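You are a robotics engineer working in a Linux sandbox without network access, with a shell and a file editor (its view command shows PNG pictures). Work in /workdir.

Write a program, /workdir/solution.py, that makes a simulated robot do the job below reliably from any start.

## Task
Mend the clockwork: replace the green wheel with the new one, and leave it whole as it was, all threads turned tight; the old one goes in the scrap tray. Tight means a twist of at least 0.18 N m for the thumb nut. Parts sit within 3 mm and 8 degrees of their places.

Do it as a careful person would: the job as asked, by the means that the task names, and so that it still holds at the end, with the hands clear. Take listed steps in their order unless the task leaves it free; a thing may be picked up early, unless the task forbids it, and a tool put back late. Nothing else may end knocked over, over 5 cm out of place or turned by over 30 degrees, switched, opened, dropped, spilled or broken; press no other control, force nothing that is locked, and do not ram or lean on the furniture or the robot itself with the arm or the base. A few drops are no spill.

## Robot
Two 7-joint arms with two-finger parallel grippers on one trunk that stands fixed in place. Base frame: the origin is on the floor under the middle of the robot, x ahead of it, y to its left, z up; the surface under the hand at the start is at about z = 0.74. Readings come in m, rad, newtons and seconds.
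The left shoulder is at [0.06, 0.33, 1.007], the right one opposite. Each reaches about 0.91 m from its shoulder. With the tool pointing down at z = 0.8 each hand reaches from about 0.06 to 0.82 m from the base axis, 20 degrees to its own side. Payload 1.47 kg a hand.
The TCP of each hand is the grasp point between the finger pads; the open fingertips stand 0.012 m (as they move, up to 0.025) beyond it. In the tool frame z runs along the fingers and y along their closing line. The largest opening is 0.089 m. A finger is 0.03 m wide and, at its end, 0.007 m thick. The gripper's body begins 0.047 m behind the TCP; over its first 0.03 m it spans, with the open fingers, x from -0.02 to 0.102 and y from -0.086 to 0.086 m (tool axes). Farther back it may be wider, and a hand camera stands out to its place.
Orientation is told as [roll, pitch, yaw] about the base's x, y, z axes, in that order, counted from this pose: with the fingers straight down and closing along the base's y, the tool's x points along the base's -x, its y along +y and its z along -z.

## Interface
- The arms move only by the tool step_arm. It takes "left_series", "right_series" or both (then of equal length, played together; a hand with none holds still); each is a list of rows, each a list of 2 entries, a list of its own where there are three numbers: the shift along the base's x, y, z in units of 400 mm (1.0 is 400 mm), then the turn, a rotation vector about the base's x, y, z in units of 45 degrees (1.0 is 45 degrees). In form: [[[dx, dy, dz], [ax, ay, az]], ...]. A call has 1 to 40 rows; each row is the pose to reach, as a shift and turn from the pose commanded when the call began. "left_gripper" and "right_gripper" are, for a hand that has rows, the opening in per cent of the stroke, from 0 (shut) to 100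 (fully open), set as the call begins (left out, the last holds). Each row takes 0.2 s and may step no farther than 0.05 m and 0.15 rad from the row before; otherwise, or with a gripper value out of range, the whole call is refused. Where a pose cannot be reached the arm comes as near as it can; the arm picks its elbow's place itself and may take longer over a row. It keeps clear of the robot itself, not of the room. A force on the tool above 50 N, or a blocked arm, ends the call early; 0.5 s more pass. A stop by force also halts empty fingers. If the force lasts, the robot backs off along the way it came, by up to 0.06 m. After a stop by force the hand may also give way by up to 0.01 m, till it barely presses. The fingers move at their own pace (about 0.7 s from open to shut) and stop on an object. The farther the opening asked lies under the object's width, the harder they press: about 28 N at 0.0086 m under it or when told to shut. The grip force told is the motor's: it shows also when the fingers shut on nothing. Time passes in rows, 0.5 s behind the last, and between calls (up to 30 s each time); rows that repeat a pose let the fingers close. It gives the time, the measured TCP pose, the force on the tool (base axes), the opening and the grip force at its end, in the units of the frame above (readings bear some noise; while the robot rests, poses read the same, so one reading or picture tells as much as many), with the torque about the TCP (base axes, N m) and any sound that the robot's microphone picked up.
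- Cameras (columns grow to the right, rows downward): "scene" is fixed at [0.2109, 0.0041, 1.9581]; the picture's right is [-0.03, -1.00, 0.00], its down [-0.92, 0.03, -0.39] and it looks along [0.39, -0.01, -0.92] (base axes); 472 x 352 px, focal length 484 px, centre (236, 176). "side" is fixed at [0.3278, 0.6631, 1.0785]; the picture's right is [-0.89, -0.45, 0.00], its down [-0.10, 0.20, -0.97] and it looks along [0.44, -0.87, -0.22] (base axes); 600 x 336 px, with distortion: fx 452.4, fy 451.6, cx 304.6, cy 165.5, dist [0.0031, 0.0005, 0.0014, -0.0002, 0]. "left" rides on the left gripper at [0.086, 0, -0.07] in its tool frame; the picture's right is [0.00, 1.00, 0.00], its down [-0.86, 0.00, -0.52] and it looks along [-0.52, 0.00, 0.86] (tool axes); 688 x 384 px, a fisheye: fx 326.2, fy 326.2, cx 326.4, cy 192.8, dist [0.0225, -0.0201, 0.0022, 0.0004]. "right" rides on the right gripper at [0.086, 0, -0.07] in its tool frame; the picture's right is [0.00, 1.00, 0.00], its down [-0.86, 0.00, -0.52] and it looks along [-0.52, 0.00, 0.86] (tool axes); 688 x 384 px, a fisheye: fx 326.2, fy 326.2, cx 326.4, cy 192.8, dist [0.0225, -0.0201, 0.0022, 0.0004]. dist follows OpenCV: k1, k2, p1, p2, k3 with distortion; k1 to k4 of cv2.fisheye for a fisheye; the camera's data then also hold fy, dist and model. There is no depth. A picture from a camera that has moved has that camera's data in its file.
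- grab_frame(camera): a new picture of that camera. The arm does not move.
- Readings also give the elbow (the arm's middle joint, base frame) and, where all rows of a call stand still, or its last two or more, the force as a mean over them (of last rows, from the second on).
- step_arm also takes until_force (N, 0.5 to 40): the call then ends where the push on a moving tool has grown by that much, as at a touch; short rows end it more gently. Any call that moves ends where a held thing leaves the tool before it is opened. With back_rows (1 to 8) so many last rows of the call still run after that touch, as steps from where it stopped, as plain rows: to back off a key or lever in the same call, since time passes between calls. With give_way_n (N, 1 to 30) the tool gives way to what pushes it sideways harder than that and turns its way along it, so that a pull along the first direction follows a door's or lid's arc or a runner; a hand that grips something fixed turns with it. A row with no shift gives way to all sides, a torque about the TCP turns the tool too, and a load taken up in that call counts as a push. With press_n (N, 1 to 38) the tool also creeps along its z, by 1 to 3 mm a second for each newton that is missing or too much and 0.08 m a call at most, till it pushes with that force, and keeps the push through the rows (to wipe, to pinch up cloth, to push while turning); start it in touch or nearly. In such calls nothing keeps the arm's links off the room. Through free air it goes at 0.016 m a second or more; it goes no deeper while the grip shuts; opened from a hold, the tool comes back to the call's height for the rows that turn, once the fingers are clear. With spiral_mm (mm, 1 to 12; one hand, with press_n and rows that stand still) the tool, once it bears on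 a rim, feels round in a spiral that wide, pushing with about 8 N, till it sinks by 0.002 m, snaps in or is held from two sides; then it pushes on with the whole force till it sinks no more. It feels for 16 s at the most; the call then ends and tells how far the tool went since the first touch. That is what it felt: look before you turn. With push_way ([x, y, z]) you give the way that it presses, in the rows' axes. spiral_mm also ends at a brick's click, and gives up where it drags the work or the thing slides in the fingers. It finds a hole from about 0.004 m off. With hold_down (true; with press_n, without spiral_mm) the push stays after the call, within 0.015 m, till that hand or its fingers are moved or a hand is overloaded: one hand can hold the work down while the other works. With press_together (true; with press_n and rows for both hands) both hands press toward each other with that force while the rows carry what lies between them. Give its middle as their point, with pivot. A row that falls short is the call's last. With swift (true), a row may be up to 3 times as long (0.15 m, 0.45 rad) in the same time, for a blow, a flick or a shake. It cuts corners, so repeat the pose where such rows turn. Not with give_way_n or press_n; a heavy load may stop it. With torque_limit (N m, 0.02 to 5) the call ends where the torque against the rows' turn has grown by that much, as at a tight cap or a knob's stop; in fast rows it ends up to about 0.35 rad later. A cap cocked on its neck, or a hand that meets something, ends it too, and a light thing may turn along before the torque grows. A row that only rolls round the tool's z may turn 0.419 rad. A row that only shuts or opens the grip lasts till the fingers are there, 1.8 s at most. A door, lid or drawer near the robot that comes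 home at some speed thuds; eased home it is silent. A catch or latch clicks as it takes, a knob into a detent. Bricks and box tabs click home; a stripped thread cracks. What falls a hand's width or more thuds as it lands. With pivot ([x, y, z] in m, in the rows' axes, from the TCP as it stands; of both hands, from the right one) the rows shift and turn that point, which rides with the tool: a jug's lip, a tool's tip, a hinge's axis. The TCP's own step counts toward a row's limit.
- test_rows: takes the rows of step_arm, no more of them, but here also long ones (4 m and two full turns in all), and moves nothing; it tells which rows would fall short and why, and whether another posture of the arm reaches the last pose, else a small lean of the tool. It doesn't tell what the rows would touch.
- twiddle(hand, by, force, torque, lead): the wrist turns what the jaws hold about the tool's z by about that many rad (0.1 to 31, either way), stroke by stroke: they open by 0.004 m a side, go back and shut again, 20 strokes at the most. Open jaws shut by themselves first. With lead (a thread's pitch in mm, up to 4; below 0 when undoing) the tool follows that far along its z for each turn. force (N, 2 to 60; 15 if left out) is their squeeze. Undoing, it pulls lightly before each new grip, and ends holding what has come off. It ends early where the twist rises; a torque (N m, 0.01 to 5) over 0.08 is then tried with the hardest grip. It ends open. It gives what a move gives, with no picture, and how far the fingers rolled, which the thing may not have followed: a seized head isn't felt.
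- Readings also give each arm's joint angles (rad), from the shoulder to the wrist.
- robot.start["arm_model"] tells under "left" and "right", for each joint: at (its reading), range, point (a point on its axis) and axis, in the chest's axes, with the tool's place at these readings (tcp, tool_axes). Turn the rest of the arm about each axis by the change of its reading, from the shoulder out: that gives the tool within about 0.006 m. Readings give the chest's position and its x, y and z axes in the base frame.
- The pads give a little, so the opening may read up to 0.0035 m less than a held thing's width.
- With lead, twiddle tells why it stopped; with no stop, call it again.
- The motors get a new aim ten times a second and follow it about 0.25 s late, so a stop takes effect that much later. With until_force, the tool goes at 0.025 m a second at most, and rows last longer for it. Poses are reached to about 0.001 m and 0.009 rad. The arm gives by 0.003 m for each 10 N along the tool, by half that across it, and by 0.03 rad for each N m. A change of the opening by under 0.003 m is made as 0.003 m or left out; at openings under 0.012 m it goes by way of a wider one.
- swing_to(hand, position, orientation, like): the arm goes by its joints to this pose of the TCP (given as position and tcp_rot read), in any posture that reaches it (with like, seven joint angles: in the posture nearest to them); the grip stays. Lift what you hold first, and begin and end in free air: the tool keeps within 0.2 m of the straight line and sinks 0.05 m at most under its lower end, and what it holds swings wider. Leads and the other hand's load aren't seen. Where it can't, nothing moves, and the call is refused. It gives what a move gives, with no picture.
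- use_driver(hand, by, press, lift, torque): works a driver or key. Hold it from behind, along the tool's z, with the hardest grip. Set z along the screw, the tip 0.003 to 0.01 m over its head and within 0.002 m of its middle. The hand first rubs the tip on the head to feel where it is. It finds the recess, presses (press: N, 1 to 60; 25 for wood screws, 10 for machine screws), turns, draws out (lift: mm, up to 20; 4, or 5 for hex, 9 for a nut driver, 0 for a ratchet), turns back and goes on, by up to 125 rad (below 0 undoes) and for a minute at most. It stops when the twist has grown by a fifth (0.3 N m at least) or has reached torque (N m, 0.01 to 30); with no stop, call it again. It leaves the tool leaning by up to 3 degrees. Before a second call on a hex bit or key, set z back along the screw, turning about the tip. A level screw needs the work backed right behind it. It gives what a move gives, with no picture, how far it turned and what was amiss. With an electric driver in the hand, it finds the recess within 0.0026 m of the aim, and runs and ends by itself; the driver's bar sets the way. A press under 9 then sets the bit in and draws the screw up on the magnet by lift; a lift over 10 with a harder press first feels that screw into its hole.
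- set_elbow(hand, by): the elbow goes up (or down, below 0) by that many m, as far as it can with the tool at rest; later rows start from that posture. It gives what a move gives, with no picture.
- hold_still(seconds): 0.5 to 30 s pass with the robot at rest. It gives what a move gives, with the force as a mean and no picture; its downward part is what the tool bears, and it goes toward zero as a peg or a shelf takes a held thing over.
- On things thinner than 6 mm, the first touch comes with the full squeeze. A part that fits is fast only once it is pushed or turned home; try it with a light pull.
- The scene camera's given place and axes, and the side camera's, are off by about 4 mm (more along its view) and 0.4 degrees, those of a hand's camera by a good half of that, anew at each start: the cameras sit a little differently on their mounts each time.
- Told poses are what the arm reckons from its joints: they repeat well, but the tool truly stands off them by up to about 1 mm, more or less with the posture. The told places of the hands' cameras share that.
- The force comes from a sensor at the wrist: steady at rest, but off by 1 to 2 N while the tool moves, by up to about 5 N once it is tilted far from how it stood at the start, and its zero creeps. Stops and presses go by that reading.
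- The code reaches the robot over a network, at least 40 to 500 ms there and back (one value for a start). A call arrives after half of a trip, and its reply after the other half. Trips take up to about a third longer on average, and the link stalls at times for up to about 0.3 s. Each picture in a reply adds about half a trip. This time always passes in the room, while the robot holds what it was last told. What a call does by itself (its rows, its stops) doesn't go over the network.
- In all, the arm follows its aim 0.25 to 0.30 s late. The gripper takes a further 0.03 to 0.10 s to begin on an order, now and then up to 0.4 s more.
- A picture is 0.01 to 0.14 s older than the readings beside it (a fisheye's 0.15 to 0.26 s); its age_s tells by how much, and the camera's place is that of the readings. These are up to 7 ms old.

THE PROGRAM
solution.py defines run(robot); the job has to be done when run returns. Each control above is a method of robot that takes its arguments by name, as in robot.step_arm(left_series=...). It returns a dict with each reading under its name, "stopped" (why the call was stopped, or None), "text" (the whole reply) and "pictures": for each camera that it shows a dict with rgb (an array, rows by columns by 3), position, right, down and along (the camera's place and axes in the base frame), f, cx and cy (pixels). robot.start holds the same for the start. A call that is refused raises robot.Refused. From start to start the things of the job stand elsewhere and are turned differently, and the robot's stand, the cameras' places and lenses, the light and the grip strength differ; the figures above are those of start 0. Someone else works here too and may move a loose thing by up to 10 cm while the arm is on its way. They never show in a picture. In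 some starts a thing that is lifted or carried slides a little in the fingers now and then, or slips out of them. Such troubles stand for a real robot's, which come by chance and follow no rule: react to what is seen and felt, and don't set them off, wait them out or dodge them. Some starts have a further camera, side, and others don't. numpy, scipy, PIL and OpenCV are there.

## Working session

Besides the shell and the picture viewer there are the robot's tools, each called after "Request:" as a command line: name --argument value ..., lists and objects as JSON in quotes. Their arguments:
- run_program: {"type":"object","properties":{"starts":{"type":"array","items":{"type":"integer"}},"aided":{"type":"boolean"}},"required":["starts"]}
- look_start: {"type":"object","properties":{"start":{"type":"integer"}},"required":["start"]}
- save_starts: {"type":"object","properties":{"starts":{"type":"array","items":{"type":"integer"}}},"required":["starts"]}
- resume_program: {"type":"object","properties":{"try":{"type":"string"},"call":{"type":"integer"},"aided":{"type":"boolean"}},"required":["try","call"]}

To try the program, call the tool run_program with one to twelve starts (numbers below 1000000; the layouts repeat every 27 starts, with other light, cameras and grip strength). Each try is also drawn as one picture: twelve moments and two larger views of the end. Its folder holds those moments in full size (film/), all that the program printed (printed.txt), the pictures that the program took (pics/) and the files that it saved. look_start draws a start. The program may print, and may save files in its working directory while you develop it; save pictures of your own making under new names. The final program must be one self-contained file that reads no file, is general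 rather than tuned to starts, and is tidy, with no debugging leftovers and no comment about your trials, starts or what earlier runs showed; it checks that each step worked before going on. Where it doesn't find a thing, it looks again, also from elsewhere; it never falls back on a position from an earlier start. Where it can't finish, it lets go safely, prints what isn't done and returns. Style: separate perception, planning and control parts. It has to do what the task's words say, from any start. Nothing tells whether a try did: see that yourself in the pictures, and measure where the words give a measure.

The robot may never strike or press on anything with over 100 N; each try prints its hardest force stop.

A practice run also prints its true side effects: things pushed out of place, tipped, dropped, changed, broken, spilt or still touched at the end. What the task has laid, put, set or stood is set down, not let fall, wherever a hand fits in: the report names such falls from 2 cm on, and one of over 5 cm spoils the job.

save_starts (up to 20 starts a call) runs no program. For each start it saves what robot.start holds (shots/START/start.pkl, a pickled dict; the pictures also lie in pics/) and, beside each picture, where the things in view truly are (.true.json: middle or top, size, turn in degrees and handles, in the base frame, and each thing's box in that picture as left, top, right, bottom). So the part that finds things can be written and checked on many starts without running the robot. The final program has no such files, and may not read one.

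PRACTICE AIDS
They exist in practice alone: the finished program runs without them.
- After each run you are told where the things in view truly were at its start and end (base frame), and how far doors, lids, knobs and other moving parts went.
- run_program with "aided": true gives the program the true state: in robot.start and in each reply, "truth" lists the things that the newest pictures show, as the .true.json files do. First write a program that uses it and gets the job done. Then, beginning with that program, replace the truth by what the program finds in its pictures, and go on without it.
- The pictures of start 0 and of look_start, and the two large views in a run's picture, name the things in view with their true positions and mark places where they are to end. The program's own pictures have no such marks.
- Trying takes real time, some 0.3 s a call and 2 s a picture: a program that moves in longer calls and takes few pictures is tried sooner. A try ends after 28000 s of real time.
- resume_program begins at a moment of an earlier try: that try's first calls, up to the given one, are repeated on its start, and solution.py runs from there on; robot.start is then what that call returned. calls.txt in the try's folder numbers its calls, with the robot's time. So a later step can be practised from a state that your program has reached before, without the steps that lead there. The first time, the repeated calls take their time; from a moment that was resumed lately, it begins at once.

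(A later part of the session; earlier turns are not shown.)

```bash
cd /workdir; wc -l src/*.py dev/*.py; cat build.sh; cat src/a_head.py src/b_shapes.py
```

```text
    92 src/a_head.py
   131 src/b_shapes.py
   338 src/c_see.py
   144 src/d_plan.py
   149 src/e_control.py
   425 src/f_job.py
    50 dev/base.py
    45 dev/drops.py
    21 dev/e1.py
    23 dev/e2.py
     9 dev/e3.py
    29 dev/e4.py
    37 dev/e5.py
    50 dev/e6.py
    31 dev/e7.py
    25 dev/e8.py
    17 dev/e9.py
    28 dev/load.py
    72 dev/log.py
    53 dev/p0.py
    86 dev/p1.py
    30 dev/runv.py
   120 dev/solid.py
  2005 total
#!/bin/sh
cd /workdir; cat src/[a-f]_*.py > solution.py; [ "$1" = clean ] || cat dev/log.py $2 >> solution.py; python3 -c "import solution" && wc -l solution.py
"""Mend the clockwork: swap the green wheel for the new one and screw the clock together again.

Parts of this file: geometry, the things' shapes, perception, planning, control, the job.
"""
import copy
from dataclasses import dataclass

import cv2
import numpy as np
from scipy.ndimage import gaussian_filter1d, maximum_filter
from scipy.spatial.transform import Rotation

TABLE = 0.74
UP = np.array([0.0, 0.0, 1.0])


# ======================================================================== geometry

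def unit(v):
    v = np.asarray(v, float)
    return v / np.maximum(np.linalg.norm(v, axis=-1, keepdims=True), 1e-12)


def turn(rotvec):
    return Rotation.from_rotvec(rotvec).as_matrix()


def wrap(angle):
    return (angle + np.pi) % (2 * np.pi) - np.pi


def gap(a, b):
    """Level distance between two places."""
    return np.linalg.norm(np.asarray(a)[..., :2] - np.asarray(b)[..., :2], axis=-1)


class Pose:
    """A place and a turn. Every frame here has its z up when the thing stands upright."""

    def __init__(self, at=(0, 0, 0), axes=np.eye(3)):
        self.at = np.array(at, float)
        self.axes = np.array(axes, float)

    @staticmethod
    def level(at, yaw=0.0):
        return Pose(at, turn(yaw * UP))

    def __matmul__(self, other):
        return Pose(self.outward(other.at), self.axes @ other.axes)

    def inverse(self):
        return Pose(-self.at @ self.axes, self.axes.T)

    def outward(self, points):
        return np.asarray(points) @ self.axes.T + self.at

    def inward(self, points):
        return (np.asarray(points) - self.at) @ self.axes

    def nudged(self, change):
        """Shifted along and turned about its own axes."""
        return self @ Pose(change[:3], turn(change[3:6]))

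    def shifted(self, by):
        return Pose(self.at + by, self.axes)

    def at_height(self, z):
        return Pose([*self.at[:2], z], self.axes)

    @property
    def yaw(self):
        return np.arctan2(self.axes[1, 0], self.axes[0, 0])

    @property
    def tilt(self):
        return np.arccos(np.clip(self.axes[2, 2], -1, 1))


def behind_box(eye, points, low, high):
    """Which points an axis-aligned box hides from the eye."""
    ray = points - eye
    ray = np.where(np.abs(ray) < 1e-9, 1e-9, ray)
    a, b = (np.array(low) - eye) / ray, (np.array(high) - eye) / ray
    enter, leave = np.minimum(a, b).max(-1), np.maximum(a, b).min(-1)
    return (enter < leave) & (enter < 0.995) & (leave > 0)


def finger_length(opening):
    """How far the fingertips stand below the TCP."""
    return np.interp(opening, [0, 0.011, 0.027, 0.04, 0.053, 0.089], [0.024, 0.0247, 0.0249, 0.024, 0.022, 0.012])


# ======================================================================== the things' shapes

BRIGHTER = np.array([0.45, 0.4, 0.15])
BLUER = np.array([0.0, 0.15, 0.85])
ANY_CHANGE = np.zeros(3)


class Edges:
    """Points on a thing's edges: place, direction, outward normal, and the change of colour outward."""

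    def __init__(self, at, along, out, tone):
        self.at = np.asarray(at, float)
        self.along, self.out, self.tone = (np.broadcast_to(v, self.at.shape).astype(float) for v in (along, out, tone))

    def fields(self):
        return self.at, self.along, self.out, self.tone

    def __getitem__(self, which):
        return Edges(*(field[which] for field in self.fields()))

    def __add__(self, other):
        return Edges(*(np.vstack(pair) for pair in zip(self.fields(), other.fields())))

    def facing(self, eye, slope):
        """Those whose wall below leans away from the eye by no more than that slope."""
        to_eye = eye - self.at
        return self[(to_eye * self.out).sum(1) > slope * np.abs(to_eye[:, 2])]

    def past(self, eye, low, high):
        return self[~behind_box(eye, self.at, low, high)]


def ring(centre, radius, count, tone):
    angle = (np.arange(count) + 0.5) * 2 * np.pi / count
    out = np.c_[np.cos(angle), np.sin(angle), 0 * angle]
    return Edges(np.array(centre) + radius * out, np.cross(UP, out), out, tone)


def line(a, b, count, out, tone):
    return Edges(np.linspace(a, b, count), unit(np.subtract(b, a)), out, tone)


class Clock:
    """Origin on the table under the middle pin; the bridge runs along y, the dial lies toward +x."""
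    base = (-0.052, 0.112, 0.105)
    plate = (-0.0449, 0.1045, 0.098)
    plate_top = 0.026
    dial, dial_radius = (0.0685, 0.0, 0.032), 0.0312
    steel_pin, middle_pin, barrel_pin, stud = -0.034, 0.0, 0.038, 0.081
    bridge_top, pin_top, stud_top, nut_top = 0.073, 0.072, 0.084, 0.088

    @classmethod
    def edges(cls, eye):
        (front, back, side), z = cls.plate, cls.plate_top
        rim = (line((front, -0.09, z), (front, 0.09, z), 40, (-1, 0, 0), -BRIGHTER)
               + line((back, -0.09, z), (back, 0.09, z), 40, (1, 0, 0), -BRIGHTER)
               + line((-0.04, side, z), (0.1, side, z), 30, (0, 1, 0), -BRIGHTER)
               + line((-0.04, -side, z), (0.1, -side, z), 30, (0, -1, 0), -BRIGHTER))
        rim = rim.facing(eye, -0.35).past(eye, (0.028, -0.085, 0.03), (0.1, 0.032, 0.06))
        edges = rim + ring(cls.dial, cls.dial_radius, 70, -BLUER)
        edges = edges.past(eye, (-0.014, -0.097, 0.06), (0.014, 0.097, 0.09))
        edges = edges.past(eye, (-0.027, -0.06, 0.03), (0.027, 0.07, 0.055))
        for y in (cls.stud, -cls.stud):
            edges = edges.past(eye, (-0.008, y - 0.008, 0.03), (0.008, y + 0.008, 0.07))
        return edges

    @classmethod
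    def whole_edges(cls, eye):
        """With the pivot holes of the bridge and the bores of the nuts."""
        holes = [ring((0, y, cls.bridge_top), 0.0029, 12, BRIGHTER) for y in (cls.steel_pin, cls.middle_pin, cls.barrel_pin)]
        holes += [ring((0, y, cls.nut_top), 0.003, 12, BRIGHTER) for y in (cls.stud, -cls.stud)]
        return cls.edges(eye) + sum(holes[1:], holes[0]).past(eye, (-0.008, 0.008, 0.073), (0.008, 0.03, 0.087))


@dataclass(frozen=True)
class Wheel:
    """Origin in the middle of the hub's top, by which it is held; the spoked disc lies that far below."""
    radius: float
    disc: float
    grip_depth: float
    green: bool = False
    height, width, bore, rim = 0.041, 0.014, 0.0026, 0.0048
    travel = Clock.pin_top - Clock.plate_top
    round, outline = True, np.zeros((1, 3))

    @property
    def rings(self):
        return -self.disc, (self.radius - self.rim, self.radius + 0.0004)

    def edges(self, eye):
        hub, window = self.width / 2, self.radius - self.rim
        upper = ring((0, 0, -self.disc), window, 90, ANY_CHANGE).past(eye, (-hub, -hub, -self.disc), (hub, hub, 0))
        return upper + ring((0, 0, 0), hub, 30, ANY_CHANGE) + ring((0, 0, 0), self.bore, 30, BRIGHTER)


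class Nut:
    """Origin in the middle of its top."""
    radius, height, width, bore, grip_depth, green = 0.013, 0.015, 0.0255, 0.003, 0.0118, False
    pitch, thread, travel = 0.001, 0.006, Clock.stud_top - Clock.bridge_top
    round, outline = True, np.zeros((1, 3))
    rings = 0.0, (0.0126, 0.003)

    @classmethod
    def edges(cls, eye):
        return ring((0, 0, 0), 0.0126, 50, ANY_CHANGE) + ring((0, 0, 0), cls.bore, 30, BRIGHTER)


class Bridge:
    """Origin in the middle of the top of its blue block, by which it is held; x runs toward the nearer end."""
    radius, height, width, grip_depth, travel = 0.012, 0.018, 0.015, 0.011, 0.016
    block, plate, ends, half_width = 0.019, -0.013, (-0.113, 0.075), 0.01
    round, outline = False, np.linspace((ends[0], 0, 0), (ends[1], 0, 0), 11)

    @classmethod
    def edges(cls, eye):
        (far, near), w, z = cls.ends, cls.half_width, cls.plate
        edges = (line((far + 0.004, w, z), (near - 0.004, w, z), 45, (0, 1, 0), ANY_CHANGE)
                 + line((far + 0.004, -w, z), (near - 0.004, -w, z), 45, (0, -1, 0), ANY_CHANGE)
                 + line((far, -0.008, z), (far, 0.008, z), 10, (-1, 0, 0), ANY_CHANGE)
                 + line((near, -0.008, z), (near, 0.008, z), 10, (1, 0, 0), ANY_CHANGE))
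        for y in (-Clock.stud, Clock.steel_pin, Clock.middle_pin, Clock.barrel_pin, Clock.stud):
            edges = edges + ring((y - cls.block, 0, z), 0.0029, 16, ANY_CHANGE)
        return edges.past(eye, (-0.011, -0.008, z), (0.011, 0.008, 0))


BRASS_WHEEL = Wheel(radius=0.026, disc=0.017, grip_depth=0.012)
GREEN_WHEEL = Wheel(radius=0.026, disc=0.017, grip_depth=0.012, green=True)
STEEL_WHEEL = Wheel(radius=0.023, disc=0.011, grip_depth=0.0088)
TRAY_SIDE, TRAY_RIM, TRAY_FLOOR, STAND_TOP = 0.13, 0.022, 0.004, 0.012
```

```bash
cd /workdir; cat src/c_see.py
```

```text
# ======================================================================== perception

class View:
    """One picture with its camera; a hand's picture also knows where the fingers are."""

    def __init__(self, picture, hand=None, opening=None):
        self.rgb = picture["rgb"].astype(np.float32)
        self.level = float(np.median(self.rgb[::8, ::8, 1]))
        u, _, vt = np.linalg.svd(np.array([picture["right"], picture["down"], picture["along"]], float).T)
        self.camera = Pose(picture["position"], u @ vt)
        self.focal = np.array([picture["f"], picture.get("fy", picture["f"])])
        self.centre = np.array([picture["cx"], picture["cy"]]) - 0.5
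        self.fisheye = picture.get("model") == "fisheye"
        self.dist = np.array(picture.get("dist", np.zeros(5)), float)
        self.hand, self.opening = hand, opening

    def mounted(self, error):
        """The same picture, with the camera corrected for how it sits on its mount."""
        view = copy.copy(self)
        view.camera = self.camera.nudged(error)
        return view

    def project(self, points):
        q = self.camera.inward(points)
        r = np.hypot(q[..., 0], q[..., 1]) + 1e-12
        k = self.dist
        if self.fisheye:
            angle = np.arctan2(r, q[..., 2])
            s = angle ** 2
            scale = angle * (1 + s * (k[0] + s * (k[1] + s * (k[2] + s * k[3])))) / r
        else:
            depth = np.maximum(q[..., 2], 1e-3)
            s = (r / depth) ** 2
            scale = (1 + s * (k[0] + s * k[1])) / depth
        return q[..., :2] * scale[..., None] * self.focal + self.centre

    def pixel_size(self, point):
        return np.linalg.norm(point - self.camera.at) / self.focal[0]

    def shows(self, points):
        """Which points lie inside the picture and are not hidden by the fingers."""
        pixels = self.project(points)
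        seen = np.all((pixels > 3) & (pixels < np.array(self.rgb.shape[1::-1]) - 4), axis=-1)
        if self.hand is None:
            return seen
        seen &= np.linalg.norm(pixels - self.centre, axis=-1) < 1.02 * self.focal[0]
        eye, points = self.hand.inward(self.camera.at), self.hand.inward(points)
        tip, inner = -finger_length(self.opening), self.opening / 2
        for x, y0, y1, z in ((0.0162, -0.0007, 0.0085, -0.0012), (0.0162, 0.001, 0.0165, 0.010), (0.0175, 0.001, 0.08, 0.034)):
            for low, high in ((inner + y0, inner + y1), (-inner - y1, -inner - y0)):
                seen &= ~behind_box(eye, points, (-x, low, tip + z), (x, high, tip + z + 0.055))
        return seen

    def colours(self, points):
        pixels = self.project(np.atleast_2d(points)).astype(np.float32)
        grid = pixels.reshape(len(pixels), -1, 2)
        rgb = cv2.remap(self.rgb, grid[..., 0], grid[..., 1], cv2.INTER_LINEAR, borderMode=cv2.BORDER_REPLICATE)
        return rgb.reshape(*pixels.shape[:-1], 3)


class TopView:
    """A view redrawn as a map of one level plane; rows run along x and columns along y."""

    def __init__(self, view, centre, half, z, step):
        ticks = np.arange(-round(half / step), round(half / step) + 1) * step
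        self.points = np.stack(np.meshgrid(centre[0] + ticks, centre[1] + ticks, [z], indexing="ij"), -1)[:, :, 0]
        self.step = step
        self.rgb = view.colours(self.points)
        self.seen = view.shows(self.points)
        self.level = view.level

    def slopes(self):
        """Colour change per cell along x and along y; none where the plane is out of sight."""
        smooth = cv2.GaussianBlur(self.rgb, (0, 0), 0.8)
        inside = cv2.erode(self.seen.astype(np.uint8), np.ones((3, 3), np.uint8))[..., None]
        return [slope * inside for slope in np.gradient(smooth, axis=(0, 1))]

    def edge_directions(self):
        """Direction of the edge in each cell as a doubled angle; of length 1 where the edge is clear."""
        dx, dy = self.slopes()
        return ((dx + 1j * dy) ** 2).sum(2) / ((dx ** 2 + dy ** 2).sum(2) + (0.035 * self.level) ** 2)

    def peaks(self, score, count, least, spread=7):
        rows, columns = np.nonzero((score == maximum_filter(score, spread)) & (score > least))
        best = np.argsort(-score[rows, columns])[:count]
        return self.points[rows[best], columns[best]]


@dataclass
class Fit:
    pose: Pose
    support: float
    count: int
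    mount: np.ndarray


def trace_edges(view, edges, pose, span):
    """For each edge point: the nearest like edge across it in the picture, the way across, and its weight."""
    points = pose.outward(edges.at)
    pixels = view.project(points)
    along = unit(view.project(points + 1e-4 * edges.along @ pose.axes.T) - pixels)
    across = np.c_[-along[:, 1], along[:, 0]]
    outward = view.project(points + 1e-4 * edges.out @ pose.axes.T) - pixels
    across *= np.where((outward * across).sum(1) < 0, -1, 1)[:, None]
    steps = np.arange(-span - 3, span + 3.01, 0.5)
    profile = 0
    for beside in (-1.2, 0, 1.2):
        grid = ((pixels + beside * along)[:, None] + steps[:, None] * across[:, None]).astype(np.float32)
        profile = profile + cv2.remap(view.rgb, grid[..., 0], grid[..., 1], cv2.INTER_LINEAR, borderMode=cv2.BORDER_REPLICATE) / 3
    slope = 2 * gaussian_filter1d(profile, 1.6, axis=1, order=1)
    change = np.where(edges.tone.any(1)[:, None], (slope * edges.tone[:, None]).sum(2), np.linalg.norm(slope, axis=2) / 1.4)
    inner, where = change[:, 1:-1], steps[1:-1]
    is_peak = (inner >= change[:, :-2]) & (inner > change[:, 2:]) & (np.abs(where) <= span)
    merit = is_peak * np.maximum(inner, 0) * np.exp(-0.5 * (where / (0.7 * span)) ** 2)
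    rows, best = np.arange(len(merit)), merit.argmax(1) + 1
    before, top, after = (change[rows, best + k] for k in (-1, 0, 1))
    found = merit.max(1) > 0
    offset = found * (steps[best] + 0.25 * (before - after) / np.minimum(before - 2 * top + after, -1e-6))
    weight = found * top ** 2 / (top ** 2 + (0.025 * view.level) ** 2)
    return pixels + offset[:, None] * across, across, weight


def fit_edges(views, model, guess, spread, spans):
    """Moves a thing's edges onto those in the views.

    spread is the doubt about the guess along and about its axes; six more values also free the camera's mount.
    spans are the search widths in pixels, round by round.
    """
    spread = np.maximum(spread, 1e-6)
    state = np.zeros(len(spread))

    def placed(state):
        return guess.nudged(state), [view.mounted(state[6:]) if len(state) > 6 else view for view in views]

    def misfit(state, traces):
        pose, cameras = placed(state)
        return np.concatenate([((cameras[k].project(pose.outward(at)) - pixels) * across).sum(1)
                               for k, at, pixels, across, _ in traces])

    for span in spans:
        pose, cameras = placed(state)
        traces = []
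        for k, view in enumerate(cameras):
            edges = model(pose.inward(view.camera.at))
            edges = edges[view.shows(pose.outward(edges.at))]
            if len(edges.at):
                traces.append((k, edges.at, *trace_edges(view, edges, pose, span)))
        if not traces:
            return Fit(guess, 0.0, 0, state[6:])
        weight = np.concatenate([trace[-1] for trace in traces])
        error = misfit(state, traces)
        slope = np.array([(misfit(state + 1e-5 * d, traces) - error) / 1e-5 for d in np.eye(len(state))]).T
        change = np.zeros(len(state))
        for scale in max(0.5, span / 5) * np.array([3, 3, 1, 1, 1, 1, 1, 1]):
            w = weight / (1 + ((error + slope @ change) / scale) ** 2)
            normal = slope.T @ (slope * w[:, None]) + np.diag(spread ** -2)
            change = -np.linalg.solve(normal, slope.T @ (w * error) + state / spread ** 2)
        state = state + change
    support = float((weight * (np.abs(error + slope @ change) < 1.0)).mean())
    return Fit(placed(state)[0], support, len(weight), state[6:])


def find_clock(view, centre, half, yaws, step):
    """Rough pose of the clock, by matching a sketch of its black base, brass plate and white dial."""
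    top = TopView(view, centre, half + 0.15, TABLE + Clock.plate_top, step)
    if not top.seen.any():
        return None
    image = np.where(top.seen[..., None], top.rgb, np.median(top.rgb[top.seen], axis=0)).astype(np.float32)
    cells = round(0.15 / step)
    grid = np.stack(np.meshgrid(*[np.arange(-cells, cells + 1) * step] * 2, [0], indexing="ij"), -1)[:, :, 0]
    middle = np.array([(Clock.base[0] + Clock.base[1]) / 2, 0, 0])
    best_score, best_pose = 0.35, None
    for yaw in yaws:
        local = Pose.level((0, 0, 0), yaw).inward(grid) + middle
        x, y = local[..., 0], np.abs(local[..., 1])
        sketch = np.full(grid.shape, (170, 125, 80), np.float32)
        for (front, back, side), colour in ((Clock.base, (25, 20, 18)), (Clock.plate, (135, 85, 25))):
            sketch[(x > front) & (x < back) & (y < side)] = colour
        sketch[gap(local, Clock.dial) < Clock.dial_radius] = (215, 190, 160)
        score = cv2.matchTemplate(image, cv2.GaussianBlur(sketch, (0, 0), 0.8), cv2.TM_CCOEFF_NORMED)
        row, column = np.unravel_index(score.argmax(), score.shape)
        if score[row, column] > best_score:
            place = [*top.points[row + cells, column + cells, :2], TABLE]
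            best_score, best_pose = score[row, column], Pose.level(place, yaw) @ Pose(-middle)
    return best_pose


def calibrate(views, rough, doubt):
    """The clock's pose and the camera's mounting error, from views of the whole clock at several turns of the hand."""
    spread = np.r_[doubt, doubt, 0.0002, 0.001, 0.001, 7 * doubt, [0.003] * 3, [0.006] * 3]
    return fit_edges(views, Clock.whole_edges, rough, spread, (12, 8, 5, 3, 2, 2))


def fit_clock(view, guess):
    return fit_edges([view], Clock.edges, guess, (0.001, 0.001, 0.0005, 0.001, 0.001, 0.002), (5, 3, 2, 2))


def is_green(rgb):
    return rgb[..., 1] > 1.05 * rgb[..., 0]


def rim_is_green(view, shape, pose):
    z, radii = shape.rings
    points = pose.outward(ring((0, 0, z), np.mean(radii), 40, ANY_CHANGE).at)
    return is_green(view.colours(points[view.shows(points)])).mean() > 0.5


def bore_darkness(view, shape, pose):
    """How much darker the bore is than the flat round it, from 0 to 1."""
    inner, outer = (view.colours(pose.outward(ring((0, 0, 0), r, 12, ANY_CHANGE).at)) @ BRIGHTER for r in (0.0008, 0.005))
    return 1 - inner.mean() / max(np.median(outer), 1.0)


def spans_for(view, point, doubt):
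    widest = float(np.clip(doubt / view.pixel_size(point), 2, 12))
    return widest, (widest + 1.5) / 2, 2, 1.5


def distinct(fits):
    """The poses of the fits, without those that a better one at the same place explains."""
    poses = []
    for fit in sorted(fits, key=lambda fit: -fit.support):
        if all(gap(fit.pose.at, pose.at) > 0.022 for pose in poses):
            poses.append(fit.pose)
    return poses


def find_round(view, shape, centre, half, floors):
    """Wheels or nuts of this shape that stand upright on one of these floors, the clearest first."""
    fits = []
    for floor in floors:
        z, radii = shape.rings
        top = TopView(view, centre, half, floor + shape.height + z, 0.001)
        cells = np.arange(-30, 31)
        offset = (cells[:, None] + 1j * cells) * top.step
        band = sum(np.exp(-0.5 * ((np.abs(offset) - r) / 0.0006) ** 2) for r in radii)
        kernel = band * np.exp(2j * np.angle(offset)) / band.sum()
        field = top.edge_directions()
        score = sum(cv2.filter2D(take(field).astype(np.float32), -1, take(kernel).astype(np.float32)) for take in (np.real, np.imag))
        for place in top.peaks(score, 6, 0.3):
            guess = Pose([*place[:2], floor + shape.height])
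            fit = fit_edges([view], shape.edges, guess, (0.002, 0.002, 0.0002, 0, 0, 0), spans_for(view, place, 0.0015))
            if (fit.support > 0.62 and fit.count > 0.7 * len(shape.edges(UP).at) and bore_darkness(view, shape, fit.pose) > 0.45
                    and rim_is_green(view, shape, fit.pose) == shape.green):
                fits.append(fit)
    return distinct(fits)


def find_bridge(view, shape, centre, half, floors):
    """The bridge lying flat: a blue block with a long strip under it."""
    fits = []
    for floor in floors:
        top = TopView(view, centre, half, floor + shape.height, 0.002)
        red, green, blue = np.moveaxis(top.rgb + 4, -1, 0)
        blueness = cv2.GaussianBlur((top.seen * np.clip(2 * blue / (red + green) - 0.9, 0, 0.3)).astype(np.float32), (0, 0), 3)
        for place in top.peaks(blueness, 4, 0.05):
            guess = turn_bridge(view, Pose([*place[:2], floor + shape.height]))
            fit = fit_edges([view], shape.edges, guess, (0.003, 0.003, 0.0002, 0, 0, 0.03), spans_for(view, place, 0.002))
            if fit.support > 0.55 and fit.count > 80:
                fits.append(fit)
    return distinct(fits)


def turn_bridge(view, block):
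    """Tries the bridge's outline at every turn about a spot near its block, and gives the best pose."""
    top = TopView(view, block.at, 0.135, block.at[2] + Bridge.plate, 0.001)
    field = top.edge_directions()
    edges = Bridge.edges(UP)
    shifts = np.stack(np.meshgrid(*[np.arange(-9, 10)] * 2, indexing="ij"), -1).reshape(-1, 2)
    best_score, best_pose = -np.inf, block
    for yaw in np.radians(np.arange(0, 360, 1.0)):
        pose = Pose.level(block.at, yaw)
        cells = np.round((pose.outward(edges.at) - top.points[0, 0])[:, :2] / top.step).astype(int) + shifts[:, None]
        normal = np.exp(2j * (np.arctan2(edges.out[:, 1], edges.out[:, 0]) + yaw))
        score = (field[cells[..., 0], cells[..., 1]] * normal.conj()).real.mean(1)
        if score.max() > best_score:
            best_score, best_pose = score.max(), pose.shifted([*shifts[score.argmax()] * top.step, 0])
    return best_pose


def find_tray(view, centre, half):
    """The middle of the red tray's floor, if the view shows all of the tray."""
    top = TopView(view, centre, half + TRAY_SIDE, TABLE + TRAY_RIM / 2, 0.003)
    red, green, blue = np.moveaxis(cv2.GaussianBlur(top.rgb, (0, 0), 0.8) + 2, -1, 0)
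    mask = (top.seen & (red > 1.8 * green) & (blue > 0.65 * green)).astype(np.uint8)
    outlines = cv2.findContours(cv2.morphologyEx(mask, cv2.MORPH_OPEN, np.ones((3, 3), np.uint8)), cv2.RETR_EXTERNAL, cv2.CHAIN_APPROX_SIMPLE)[0]
    for outline in sorted(outlines, key=cv2.contourArea, reverse=True):
        (column, row), sides, angle = cv2.minAreaRect(outline)
        filled = cv2.contourArea(outline) / max(sides[0] * sides[1], 1)
        if filled > 0.6 and all(-0.02 < side * top.step - TRAY_SIDE < 0.03 for side in sides):
            place = top.points[0, 0, :2] + np.array([row, column]) * top.step
            return Pose.level([*place, TABLE + TRAY_FLOOR], -np.radians(angle))
    return None


def fit_held(view, shape, guess):
    """The pose of a part between the fingers, in which it may have slid or tipped."""
    return fit_edges([view], shape.edges, guess, (0.003, 0.0005, 0.002, 0.005, 0.012, 0.01), (8, 5, 3, 2, 1.5))


def rise_on_pin(view, shape, seat):
    """How far above its seat a part stands on its pin or studs; None where it does not show there."""
    fits = [fit_edges([view], shape.edges, seat.shifted(rise * UP), (0.0004, 0.0004, 0.002, 0, 0, 0.004), (4, 3, 2, 1.5))
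            for rise in np.arange(0, min(shape.travel, 0.026), 0.002)]
    best = max(fits, key=lambda fit: fit.support)
    return best.pose.at[2] - seat.at[2] if best.support > 0.4 else None


def green_in(view, tray):
    """Whether the green wheel shows inside the tray."""
    top = TopView(view, tray.at, TRAY_SIDE / 2 - 0.01, tray.at[2] + 0.02, 0.002)
    return (is_green(top.rgb) & top.seen).sum() * top.step ** 2 > 0.0003


class Clutter:
    """How far from bare the table looks round a place: anything that stands on it shows by its edges."""

    def __init__(self, view, centre):
        top = TopView(view, centre, 0.34, TABLE, 0.002)
        seen = top.seen.astype(np.float32)[..., None]
        smooth = cv2.GaussianBlur(top.rgb * seen, (0, 0), 2) / np.maximum(cv2.GaussianBlur(seen, (0, 0), 2), 1e-3)[..., None]
        slope = np.linalg.norm(np.gradient(np.log(smooth + 0.1 * view.level), axis=(0, 1)), axis=(0, 3))
        self.top, self.map = top, np.where(top.seen, slope, 0.3).astype(np.float32)

    def forbid(self, place):
        self.map[gap(self.top.points, place) < 0.02] = 1.0

    def within(self, radius):
        """A function that gives the worst clutter within the radius of each place."""
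        size = 2 * round(radius / self.top.step) + 1
        worst = cv2.dilate(self.map, cv2.getStructuringElement(cv2.MORPH_ELLIPSE, (size, size)))

        def at(places):
            cells = np.round((places - self.top.points[0, 0])[..., :2] / self.top.step).astype(int)
            return worst[tuple(np.clip(cells, 0, len(worst) - 1).T)]
        return at
```

```bash
cd /workdir; cat src/d_plan.py src/e_control.py
```

```text
# ======================================================================== planning

CARRY_HEIGHT = TABLE + Clock.nut_top + 0.007
ENOUGH_SLACK = 0.015
FINGER_ROOM = 0.016


@dataclass(eq=False)
class Part:
    """A part of the job: its seat in the clock's frame, whether it is on that seat, and where it was last seen."""
    name: str
    shape: object
    seat: Pose
    seated: bool = True
    pose: Pose = None


def list_parts():
    hub = Clock.plate_top + Wheel.height
    block = Pose.level((0, Bridge.block, Clock.bridge_top - Bridge.plate), np.pi / 2)
    return (Part("left thumb nut", Nut, Pose((0, Clock.stud, Clock.nut_top))),
            Part("right thumb nut", Nut, Pose((0, -Clock.stud, Clock.nut_top))),
            Part("bridge", Bridge, block),
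            Part("steel wheel", STEEL_WHEEL, Pose((0, Clock.steel_pin, hub))),
            Part("green wheel", GREEN_WHEEL, Pose((0, Clock.middle_pin, hub))),
            Part("new wheel", BRASS_WHEEL, Pose((0, Clock.middle_pin, hub)), seated=False))


class Reach:
    """What one arm can reach, from the lengths of its links."""

    def __init__(self, model, chest):
        shoulder, _, _, elbow, wrist, _, _ = np.array(model["point"])
        offset = wrist - model["tcp"]
        tool_z = np.array(model["tool_axes"])[2]
        self.shoulder = shoulder + chest
        self.length = np.linalg.norm(elbow - shoulder) + np.linalg.norm(wrist - elbow)
        self.wrist_back = abs(offset @ tool_z)
        self.wrist_aside = np.linalg.norm(np.cross(offset, tool_z))
        self.sign = np.sign(self.shoulder[1])

    def slack(self, hand):
        """How much farther the arm could stretch with the hand in this pose."""
        x, y, z = hand.inward(self.shoulder)
        return self.length - np.hypot(np.hypot(x, y) - self.wrist_aside, z - self.wrist_back)

    def slack_over(self, place):
        return self.slack(Pose([*place[:2], TABLE + 0.15]))

    def outward(self, place):
        return unit((place - self.shoulder) * (1, 1, 0))

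    def drawn_in(self, hand):
        """The pose, moved toward the shoulder as far as it takes to reach it."""
        while self.slack(hand) < ENOUGH_SLACK and gap(hand.at, self.shoulder) > 0.3:
            hand = hand.shifted(-0.005 * self.outward(hand.at))
        return hand

    def vantage(self, place, height, swing):
        """A pose from which the hand's camera, at that height over the table, looks down on the place."""
        axes = turn(self.sign * swing * UP)
        ahead = 0.086 - 0.33 * height
        return self.drawn_in(Pose([*(place + ahead * axes[:, 0])[:2], TABLE + height - 0.07], axes))


def grip_for(shape, pose, yaw):
    """The hand's pose, at that yaw, for gripping an upright part."""
    return Pose.level(pose.at + (finger_length(shape.width) - shape.grip_depth) * UP, yaw)


def facing(shape, pose, yaw):
    """The upright pose of a part; a round one has no yaw of its own and takes the one given."""
    return Pose.level(pose.at, yaw if shape.round else pose.yaw)


def obstacles(clock, parts):
    """The clock and the parts that lie about, as rows of x, y, top and radius."""
    front, back, side = Clock.base
    rows = [(*clock.outward((x, y, Clock.dial[2])), 0.015)
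            for x in np.linspace(front + 0.012, back - 0.012, 8) for y in np.linspace(0.012 - side, side - 0.012, 10)]
    rows += [(*clock.outward((0, y, Clock.nut_top)), 0.014) for y in np.linspace(-Clock.stud, Clock.stud, 9)]
    for part in parts:
        if part.pose is not None and not part.seated:
            rows += [(*point, part.shape.radius) for point in part.pose.outward(part.shape.outline)]
    return np.array(rows)


def hand_clearance(hand, opening, things):
    """The least level distance from the fingers, the gripper's body and the camera to things as high as they are."""
    tip = -finger_length(opening)
    bulges = [(x, side * (opening / 2 + y), z, radius) for side in (1, -1)
              for x, y, z, radius in ((0.009, 0.005, tip, 0.008), (-0.009, 0.005, tip, 0.008), (0, 0.025, tip + 0.034, 0.018))]
    bulges = np.array(bulges + [(0, 0.06, 0.047, 0.026), (0, -0.06, 0.047, 0.026), (-0.075, 0, 0.047, 0.035)])
    points = hand.outward(bulges[:, :3])[:, None]
    distance = gap(points, things) - bulges[:, 3:] - things[:, 3]
    return np.where(things[:, 2] > points[..., 2] - 0.004, distance, 1.0).min()


def plan_grip(reach, shape, pose, things):
    """The hand's pose for taking a loose part or setting it down: clear of other things, the wrist at ease."""
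    yaws = reach.sign * (np.pi / 2 + np.arange(-6, 9) * 0.22) if shape.round else pose.yaw + np.array([0, np.pi])

    def merit(hand):
        swing = (reach.sign * hand.yaw) % (2 * np.pi)
        room = min(hand_clearance(hand, shape.width + FINGER_ROOM, things), 0.015)
        return room - 0.002 * abs(swing - np.pi / 2) - (not 0.25 < swing < 5.6)

    return max((grip_for(shape, pose, yaw) for yaw in yaws), key=merit)


def plan_parking(shape, near, clock, reaches, clutter, things):
    """A pose on bare table in front of the clock, close to a place and in easy reach of these arms."""
    clutter_at = clutter.within(shape.radius + 0.018)
    best_cost, best_pose = np.inf, None
    for x in np.arange(-0.18, -0.095, 0.01):
        for y in np.arange(-0.24, 0.241, 0.015):
            pose = clock @ Pose.level((x, y, shape.height), np.pi / 2)
            points = pose.outward(shape.outline)
            room = (gap(points[:, None], things) - things[:, 3]).min() - shape.radius
            slack = min(reach.slack_over(pose.at) for reach in reaches)
            cost = (gap(pose.at, near) + 10 * max(clutter_at(points).max() - 0.035, 0)
                    + 20 * max(0.04 - room, 0) + 30 * max(0.03 - slack, 0))
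            if cost < best_cost:
                best_cost, best_pose = cost, pose
    return best_pose.at_height(TABLE + shape.height)


def plan_scrapping(reach, tray, shape, yaw):
    """The old wheel's pose in the tray; at the end of the arm's reach, on the near side and leaning a little."""
    outward = reach.outward(tray.at)
    for inset, lean in ((0, 0), (0.012, 0), (0.012, 0.07), (0.012, 0.14), (0.018, 0.22), (0.022, 0.32)):
        foot = Pose(tray.at - inset * outward, turn(lean * np.cross(outward, UP)))
        pose = foot @ Pose.level((0, 0, shape.height), yaw)
        if reach.slack(pose.shifted(0.06 * UP)) > ENOUGH_SLACK:
            break
    return pose


def search_pattern(step):
    """Level offsets to try a part at: the aim itself, then two rings round it."""
    rings = [ring((0, 0, 0), k * step, 6 * k, ANY_CHANGE).at for k in (1, 2)]
    return np.vstack([np.zeros((2, 3)), *rings])


# ======================================================================== control

class Mishap(Exception):
    """A step did not go as planned; it may be tried again."""


class Link:
    """The robot, with its latest readings."""

    def __init__(self, robot):
        self.robot = robot
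        self.readings = robot.start

    def call(self, control, **arguments):
        """Runs a control and gives the reason why it stopped early, if it did."""
        try:
            self.readings = getattr(self.robot, control)(**arguments)
        except self.robot.Refused as refusal:
            raise Mishap(f"{control} was refused: {refusal}") from refusal
        return self.readings["stopped"]

    def picture(self, camera):
        return self.robot.grab_frame(camera=camera)["pictures"][camera]


class Hand:
    """One arm with its gripper and camera. The hand's frame has z up the fingers and y along their closing line."""
    STROKE, ROLL_LIMIT = 0.089, 2.72
    EASY_POSTURE = [0.8, -0.25, -0.35, 2.1, -0.08, 1.3, -2.4]

    def __init__(self, link, side):
        self.link, self.side = link, side
        self.reach = Reach(link.readings["arm_model"][side], np.array(link.readings["chest position"]))
        self.sign = self.reach.sign
        self.rest_pose = Pose.level((0.36, self.sign * 0.36, TABLE + 0.28), self.sign * 0.6)
        self.mount = np.zeros(6)
        self.clock = None
        self.load = None
        self.held = None

    def read(self, name):
        return self.link.readings[f"{self.side}_{name}"]

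    @property
    def pose(self):
        return Pose(self.read("position"), Rotation.from_euler("xyz", self.read("tcp_rot")).as_matrix())

    def look(self):
        return View(self.link.picture(self.side), self.pose, self.read("opening")).mounted(self.mount)

    def glide(self, shift=(0, 0, 0), rotvec=(0, 0, 0), stride=0.04, sweep=0.14, rest=0, opening=None, **options):
        """A straight shift and turn from the commanded pose. Gives the reason why it stopped early, if it did."""
        count = int(np.clip(np.ceil(max(np.linalg.norm(shift) / stride, np.linalg.norm(rotvec) / sweep)), 1, 40 - rest))
        whole = np.array([np.divide(shift, 0.4), np.divide(rotvec, np.pi / 4)])
        options[f"{self.side}_series"] = [(whole * min(k / count, 1)).tolist() for k in range(1, count + rest + 1)]
        if opening is not None:
            options[f"{self.side}_gripper"] = min(100 * opening / self.STROKE, 100)
        stopped = self.link.call("step_arm", **options)
        if self.load is not None and not self.holds(self.load.shape):
            part, self.load = self.load, None
            part.pose = Pose.level(self.pose.at)
            raise Mishap(f"the {part.name} slipped out of the fingers")
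        return stopped

    def mean_force(self):
        self.glide(rest=2)
        return np.array(self.read("mean force"))

    def holds(self, shape):
        return abs(self.read("opening") - shape.width) < 0.003

    def roll(self, angle, rise=0.0, **options):
        """Turns the hand about the upright, counter-clockwise seen from above."""
        return self.glide(rise * UP, angle * UP, sweep=0.4, **options)

    def room_to_roll(self, way):
        """How far the wrist can still roll that way (1 or -1), as a signed angle."""
        return way * self.ROLL_LIMIT - self.sign * self.read("joint angles")[6]

    def swing_toward(self, yaw):
        """The roll that brings the hand to a yaw without passing the end of the wrist's range."""
        joint = self.read("joint angles")[6]
        now = joint + 2.95 + wrap(self.sign * self.pose.yaw - joint - 2.95)
        return self.sign * ((self.sign * yaw + 0.3) % (2 * np.pi) - 0.3 - now)

    def move(self, target, **options):
        """Goes straight to a pose through free air."""
        angle = self.swing_toward(target.yaw)
        stopped = self.roll(angle) if abs(angle) > 1.2 else None
        here = self.pose
        stopped = stopped or self.glide(target.at - here.at, Rotation.from_matrix(target.axes @ here.axes.T).as_rotvec(), **options)
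        if stopped or np.linalg.norm(self.pose.at - target.at) > 0.01:
            raise Mishap(f"the {self.side} hand did not get to its goal ({stopped or 'out of reach'})")

    def carrying_height(self):
        """The lowest height of the TCP at which the fingers and their load pass over the clock."""
        return CARRY_HEIGHT + (finger_length(0) + 0.005 if self.load is None else self.load.shape.height - self.held.at[2])

    def travel(self, target, **options):
        """Goes up, across above everything on the table, and down to a pose."""
        z = self.carrying_height()
        if gap(self.pose.at, target.at) > 0.015 or abs(self.swing_toward(target.yaw)) > 0.2:
            if self.pose.at[2] < z - 0.002:
                self.move(self.reach.drawn_in(self.pose.at_height(z)), stride=0.025)
            if target.at[2] < z - 0.002:
                self.move(self.reach.drawn_in(target.at_height(z)))
        self.move(target, stride=0.03, rest=2, **options)

    def settle(self, target):
        """Corrects the last fraction of a millimetre."""
        for gain in (1.0, 0.8, 0.7, 0.6):
            here = self.pose
            shift, rotvec = target.at - here.at, Rotation.from_matrix(target.axes @ here.axes.T).as_rotvec()
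            if gap(target.at, here.at) < 0.0003 and abs(shift[2]) < 0.0007 and np.linalg.norm(rotvec) < 0.004:
                return
            self.glide(gain * shift, gain * rotvec, stride=0.01)

    def feel_to(self, z, force, stride=0.004):
        """Goes straight up or down to a height; says whether it met something on the way."""
        return bool(self.glide((z - self.pose.at[2]) * UP, stride=stride, until_force=force))

    def open_for(self, shape):
        self.load = None
        self.glide(opening=shape.width + FINGER_ROOM * 0.75)

    def shut_on(self, part):
        self.glide(opening=0)
        if not self.holds(part.shape):
            self.glide(opening=max(self.read("opening"), part.shape.width) + FINGER_ROOM / 2)
            raise Mishap(f"the fingers did not close on the {part.name}")

    def twist_tight(self, torque):
        """Turns a nut on with the hardest grip; says whether the twist reached the torque. Ends open."""
        stopped = self.link.call("twiddle", hand=self.side, by=9.0, force=60, torque=torque, lead=1000 * Nut.pitch)
        return "rose to the torque" in (stopped or "")

    def unwind(self):
        """Brings the arm to its resting place in an easy posture."""
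        try:
            self.link.call("swing_to", hand=self.side, position=self.rest_pose.at.tolist(),
                           orientation=[0.0, 0.0, float(self.rest_pose.yaw)], like=self.EASY_POSTURE)
        except Mishap:
            self.retire()

    def retire(self):
        if np.linalg.norm(self.pose.at - self.rest_pose.at) > 0.02:
            self.travel(self.rest_pose)
```

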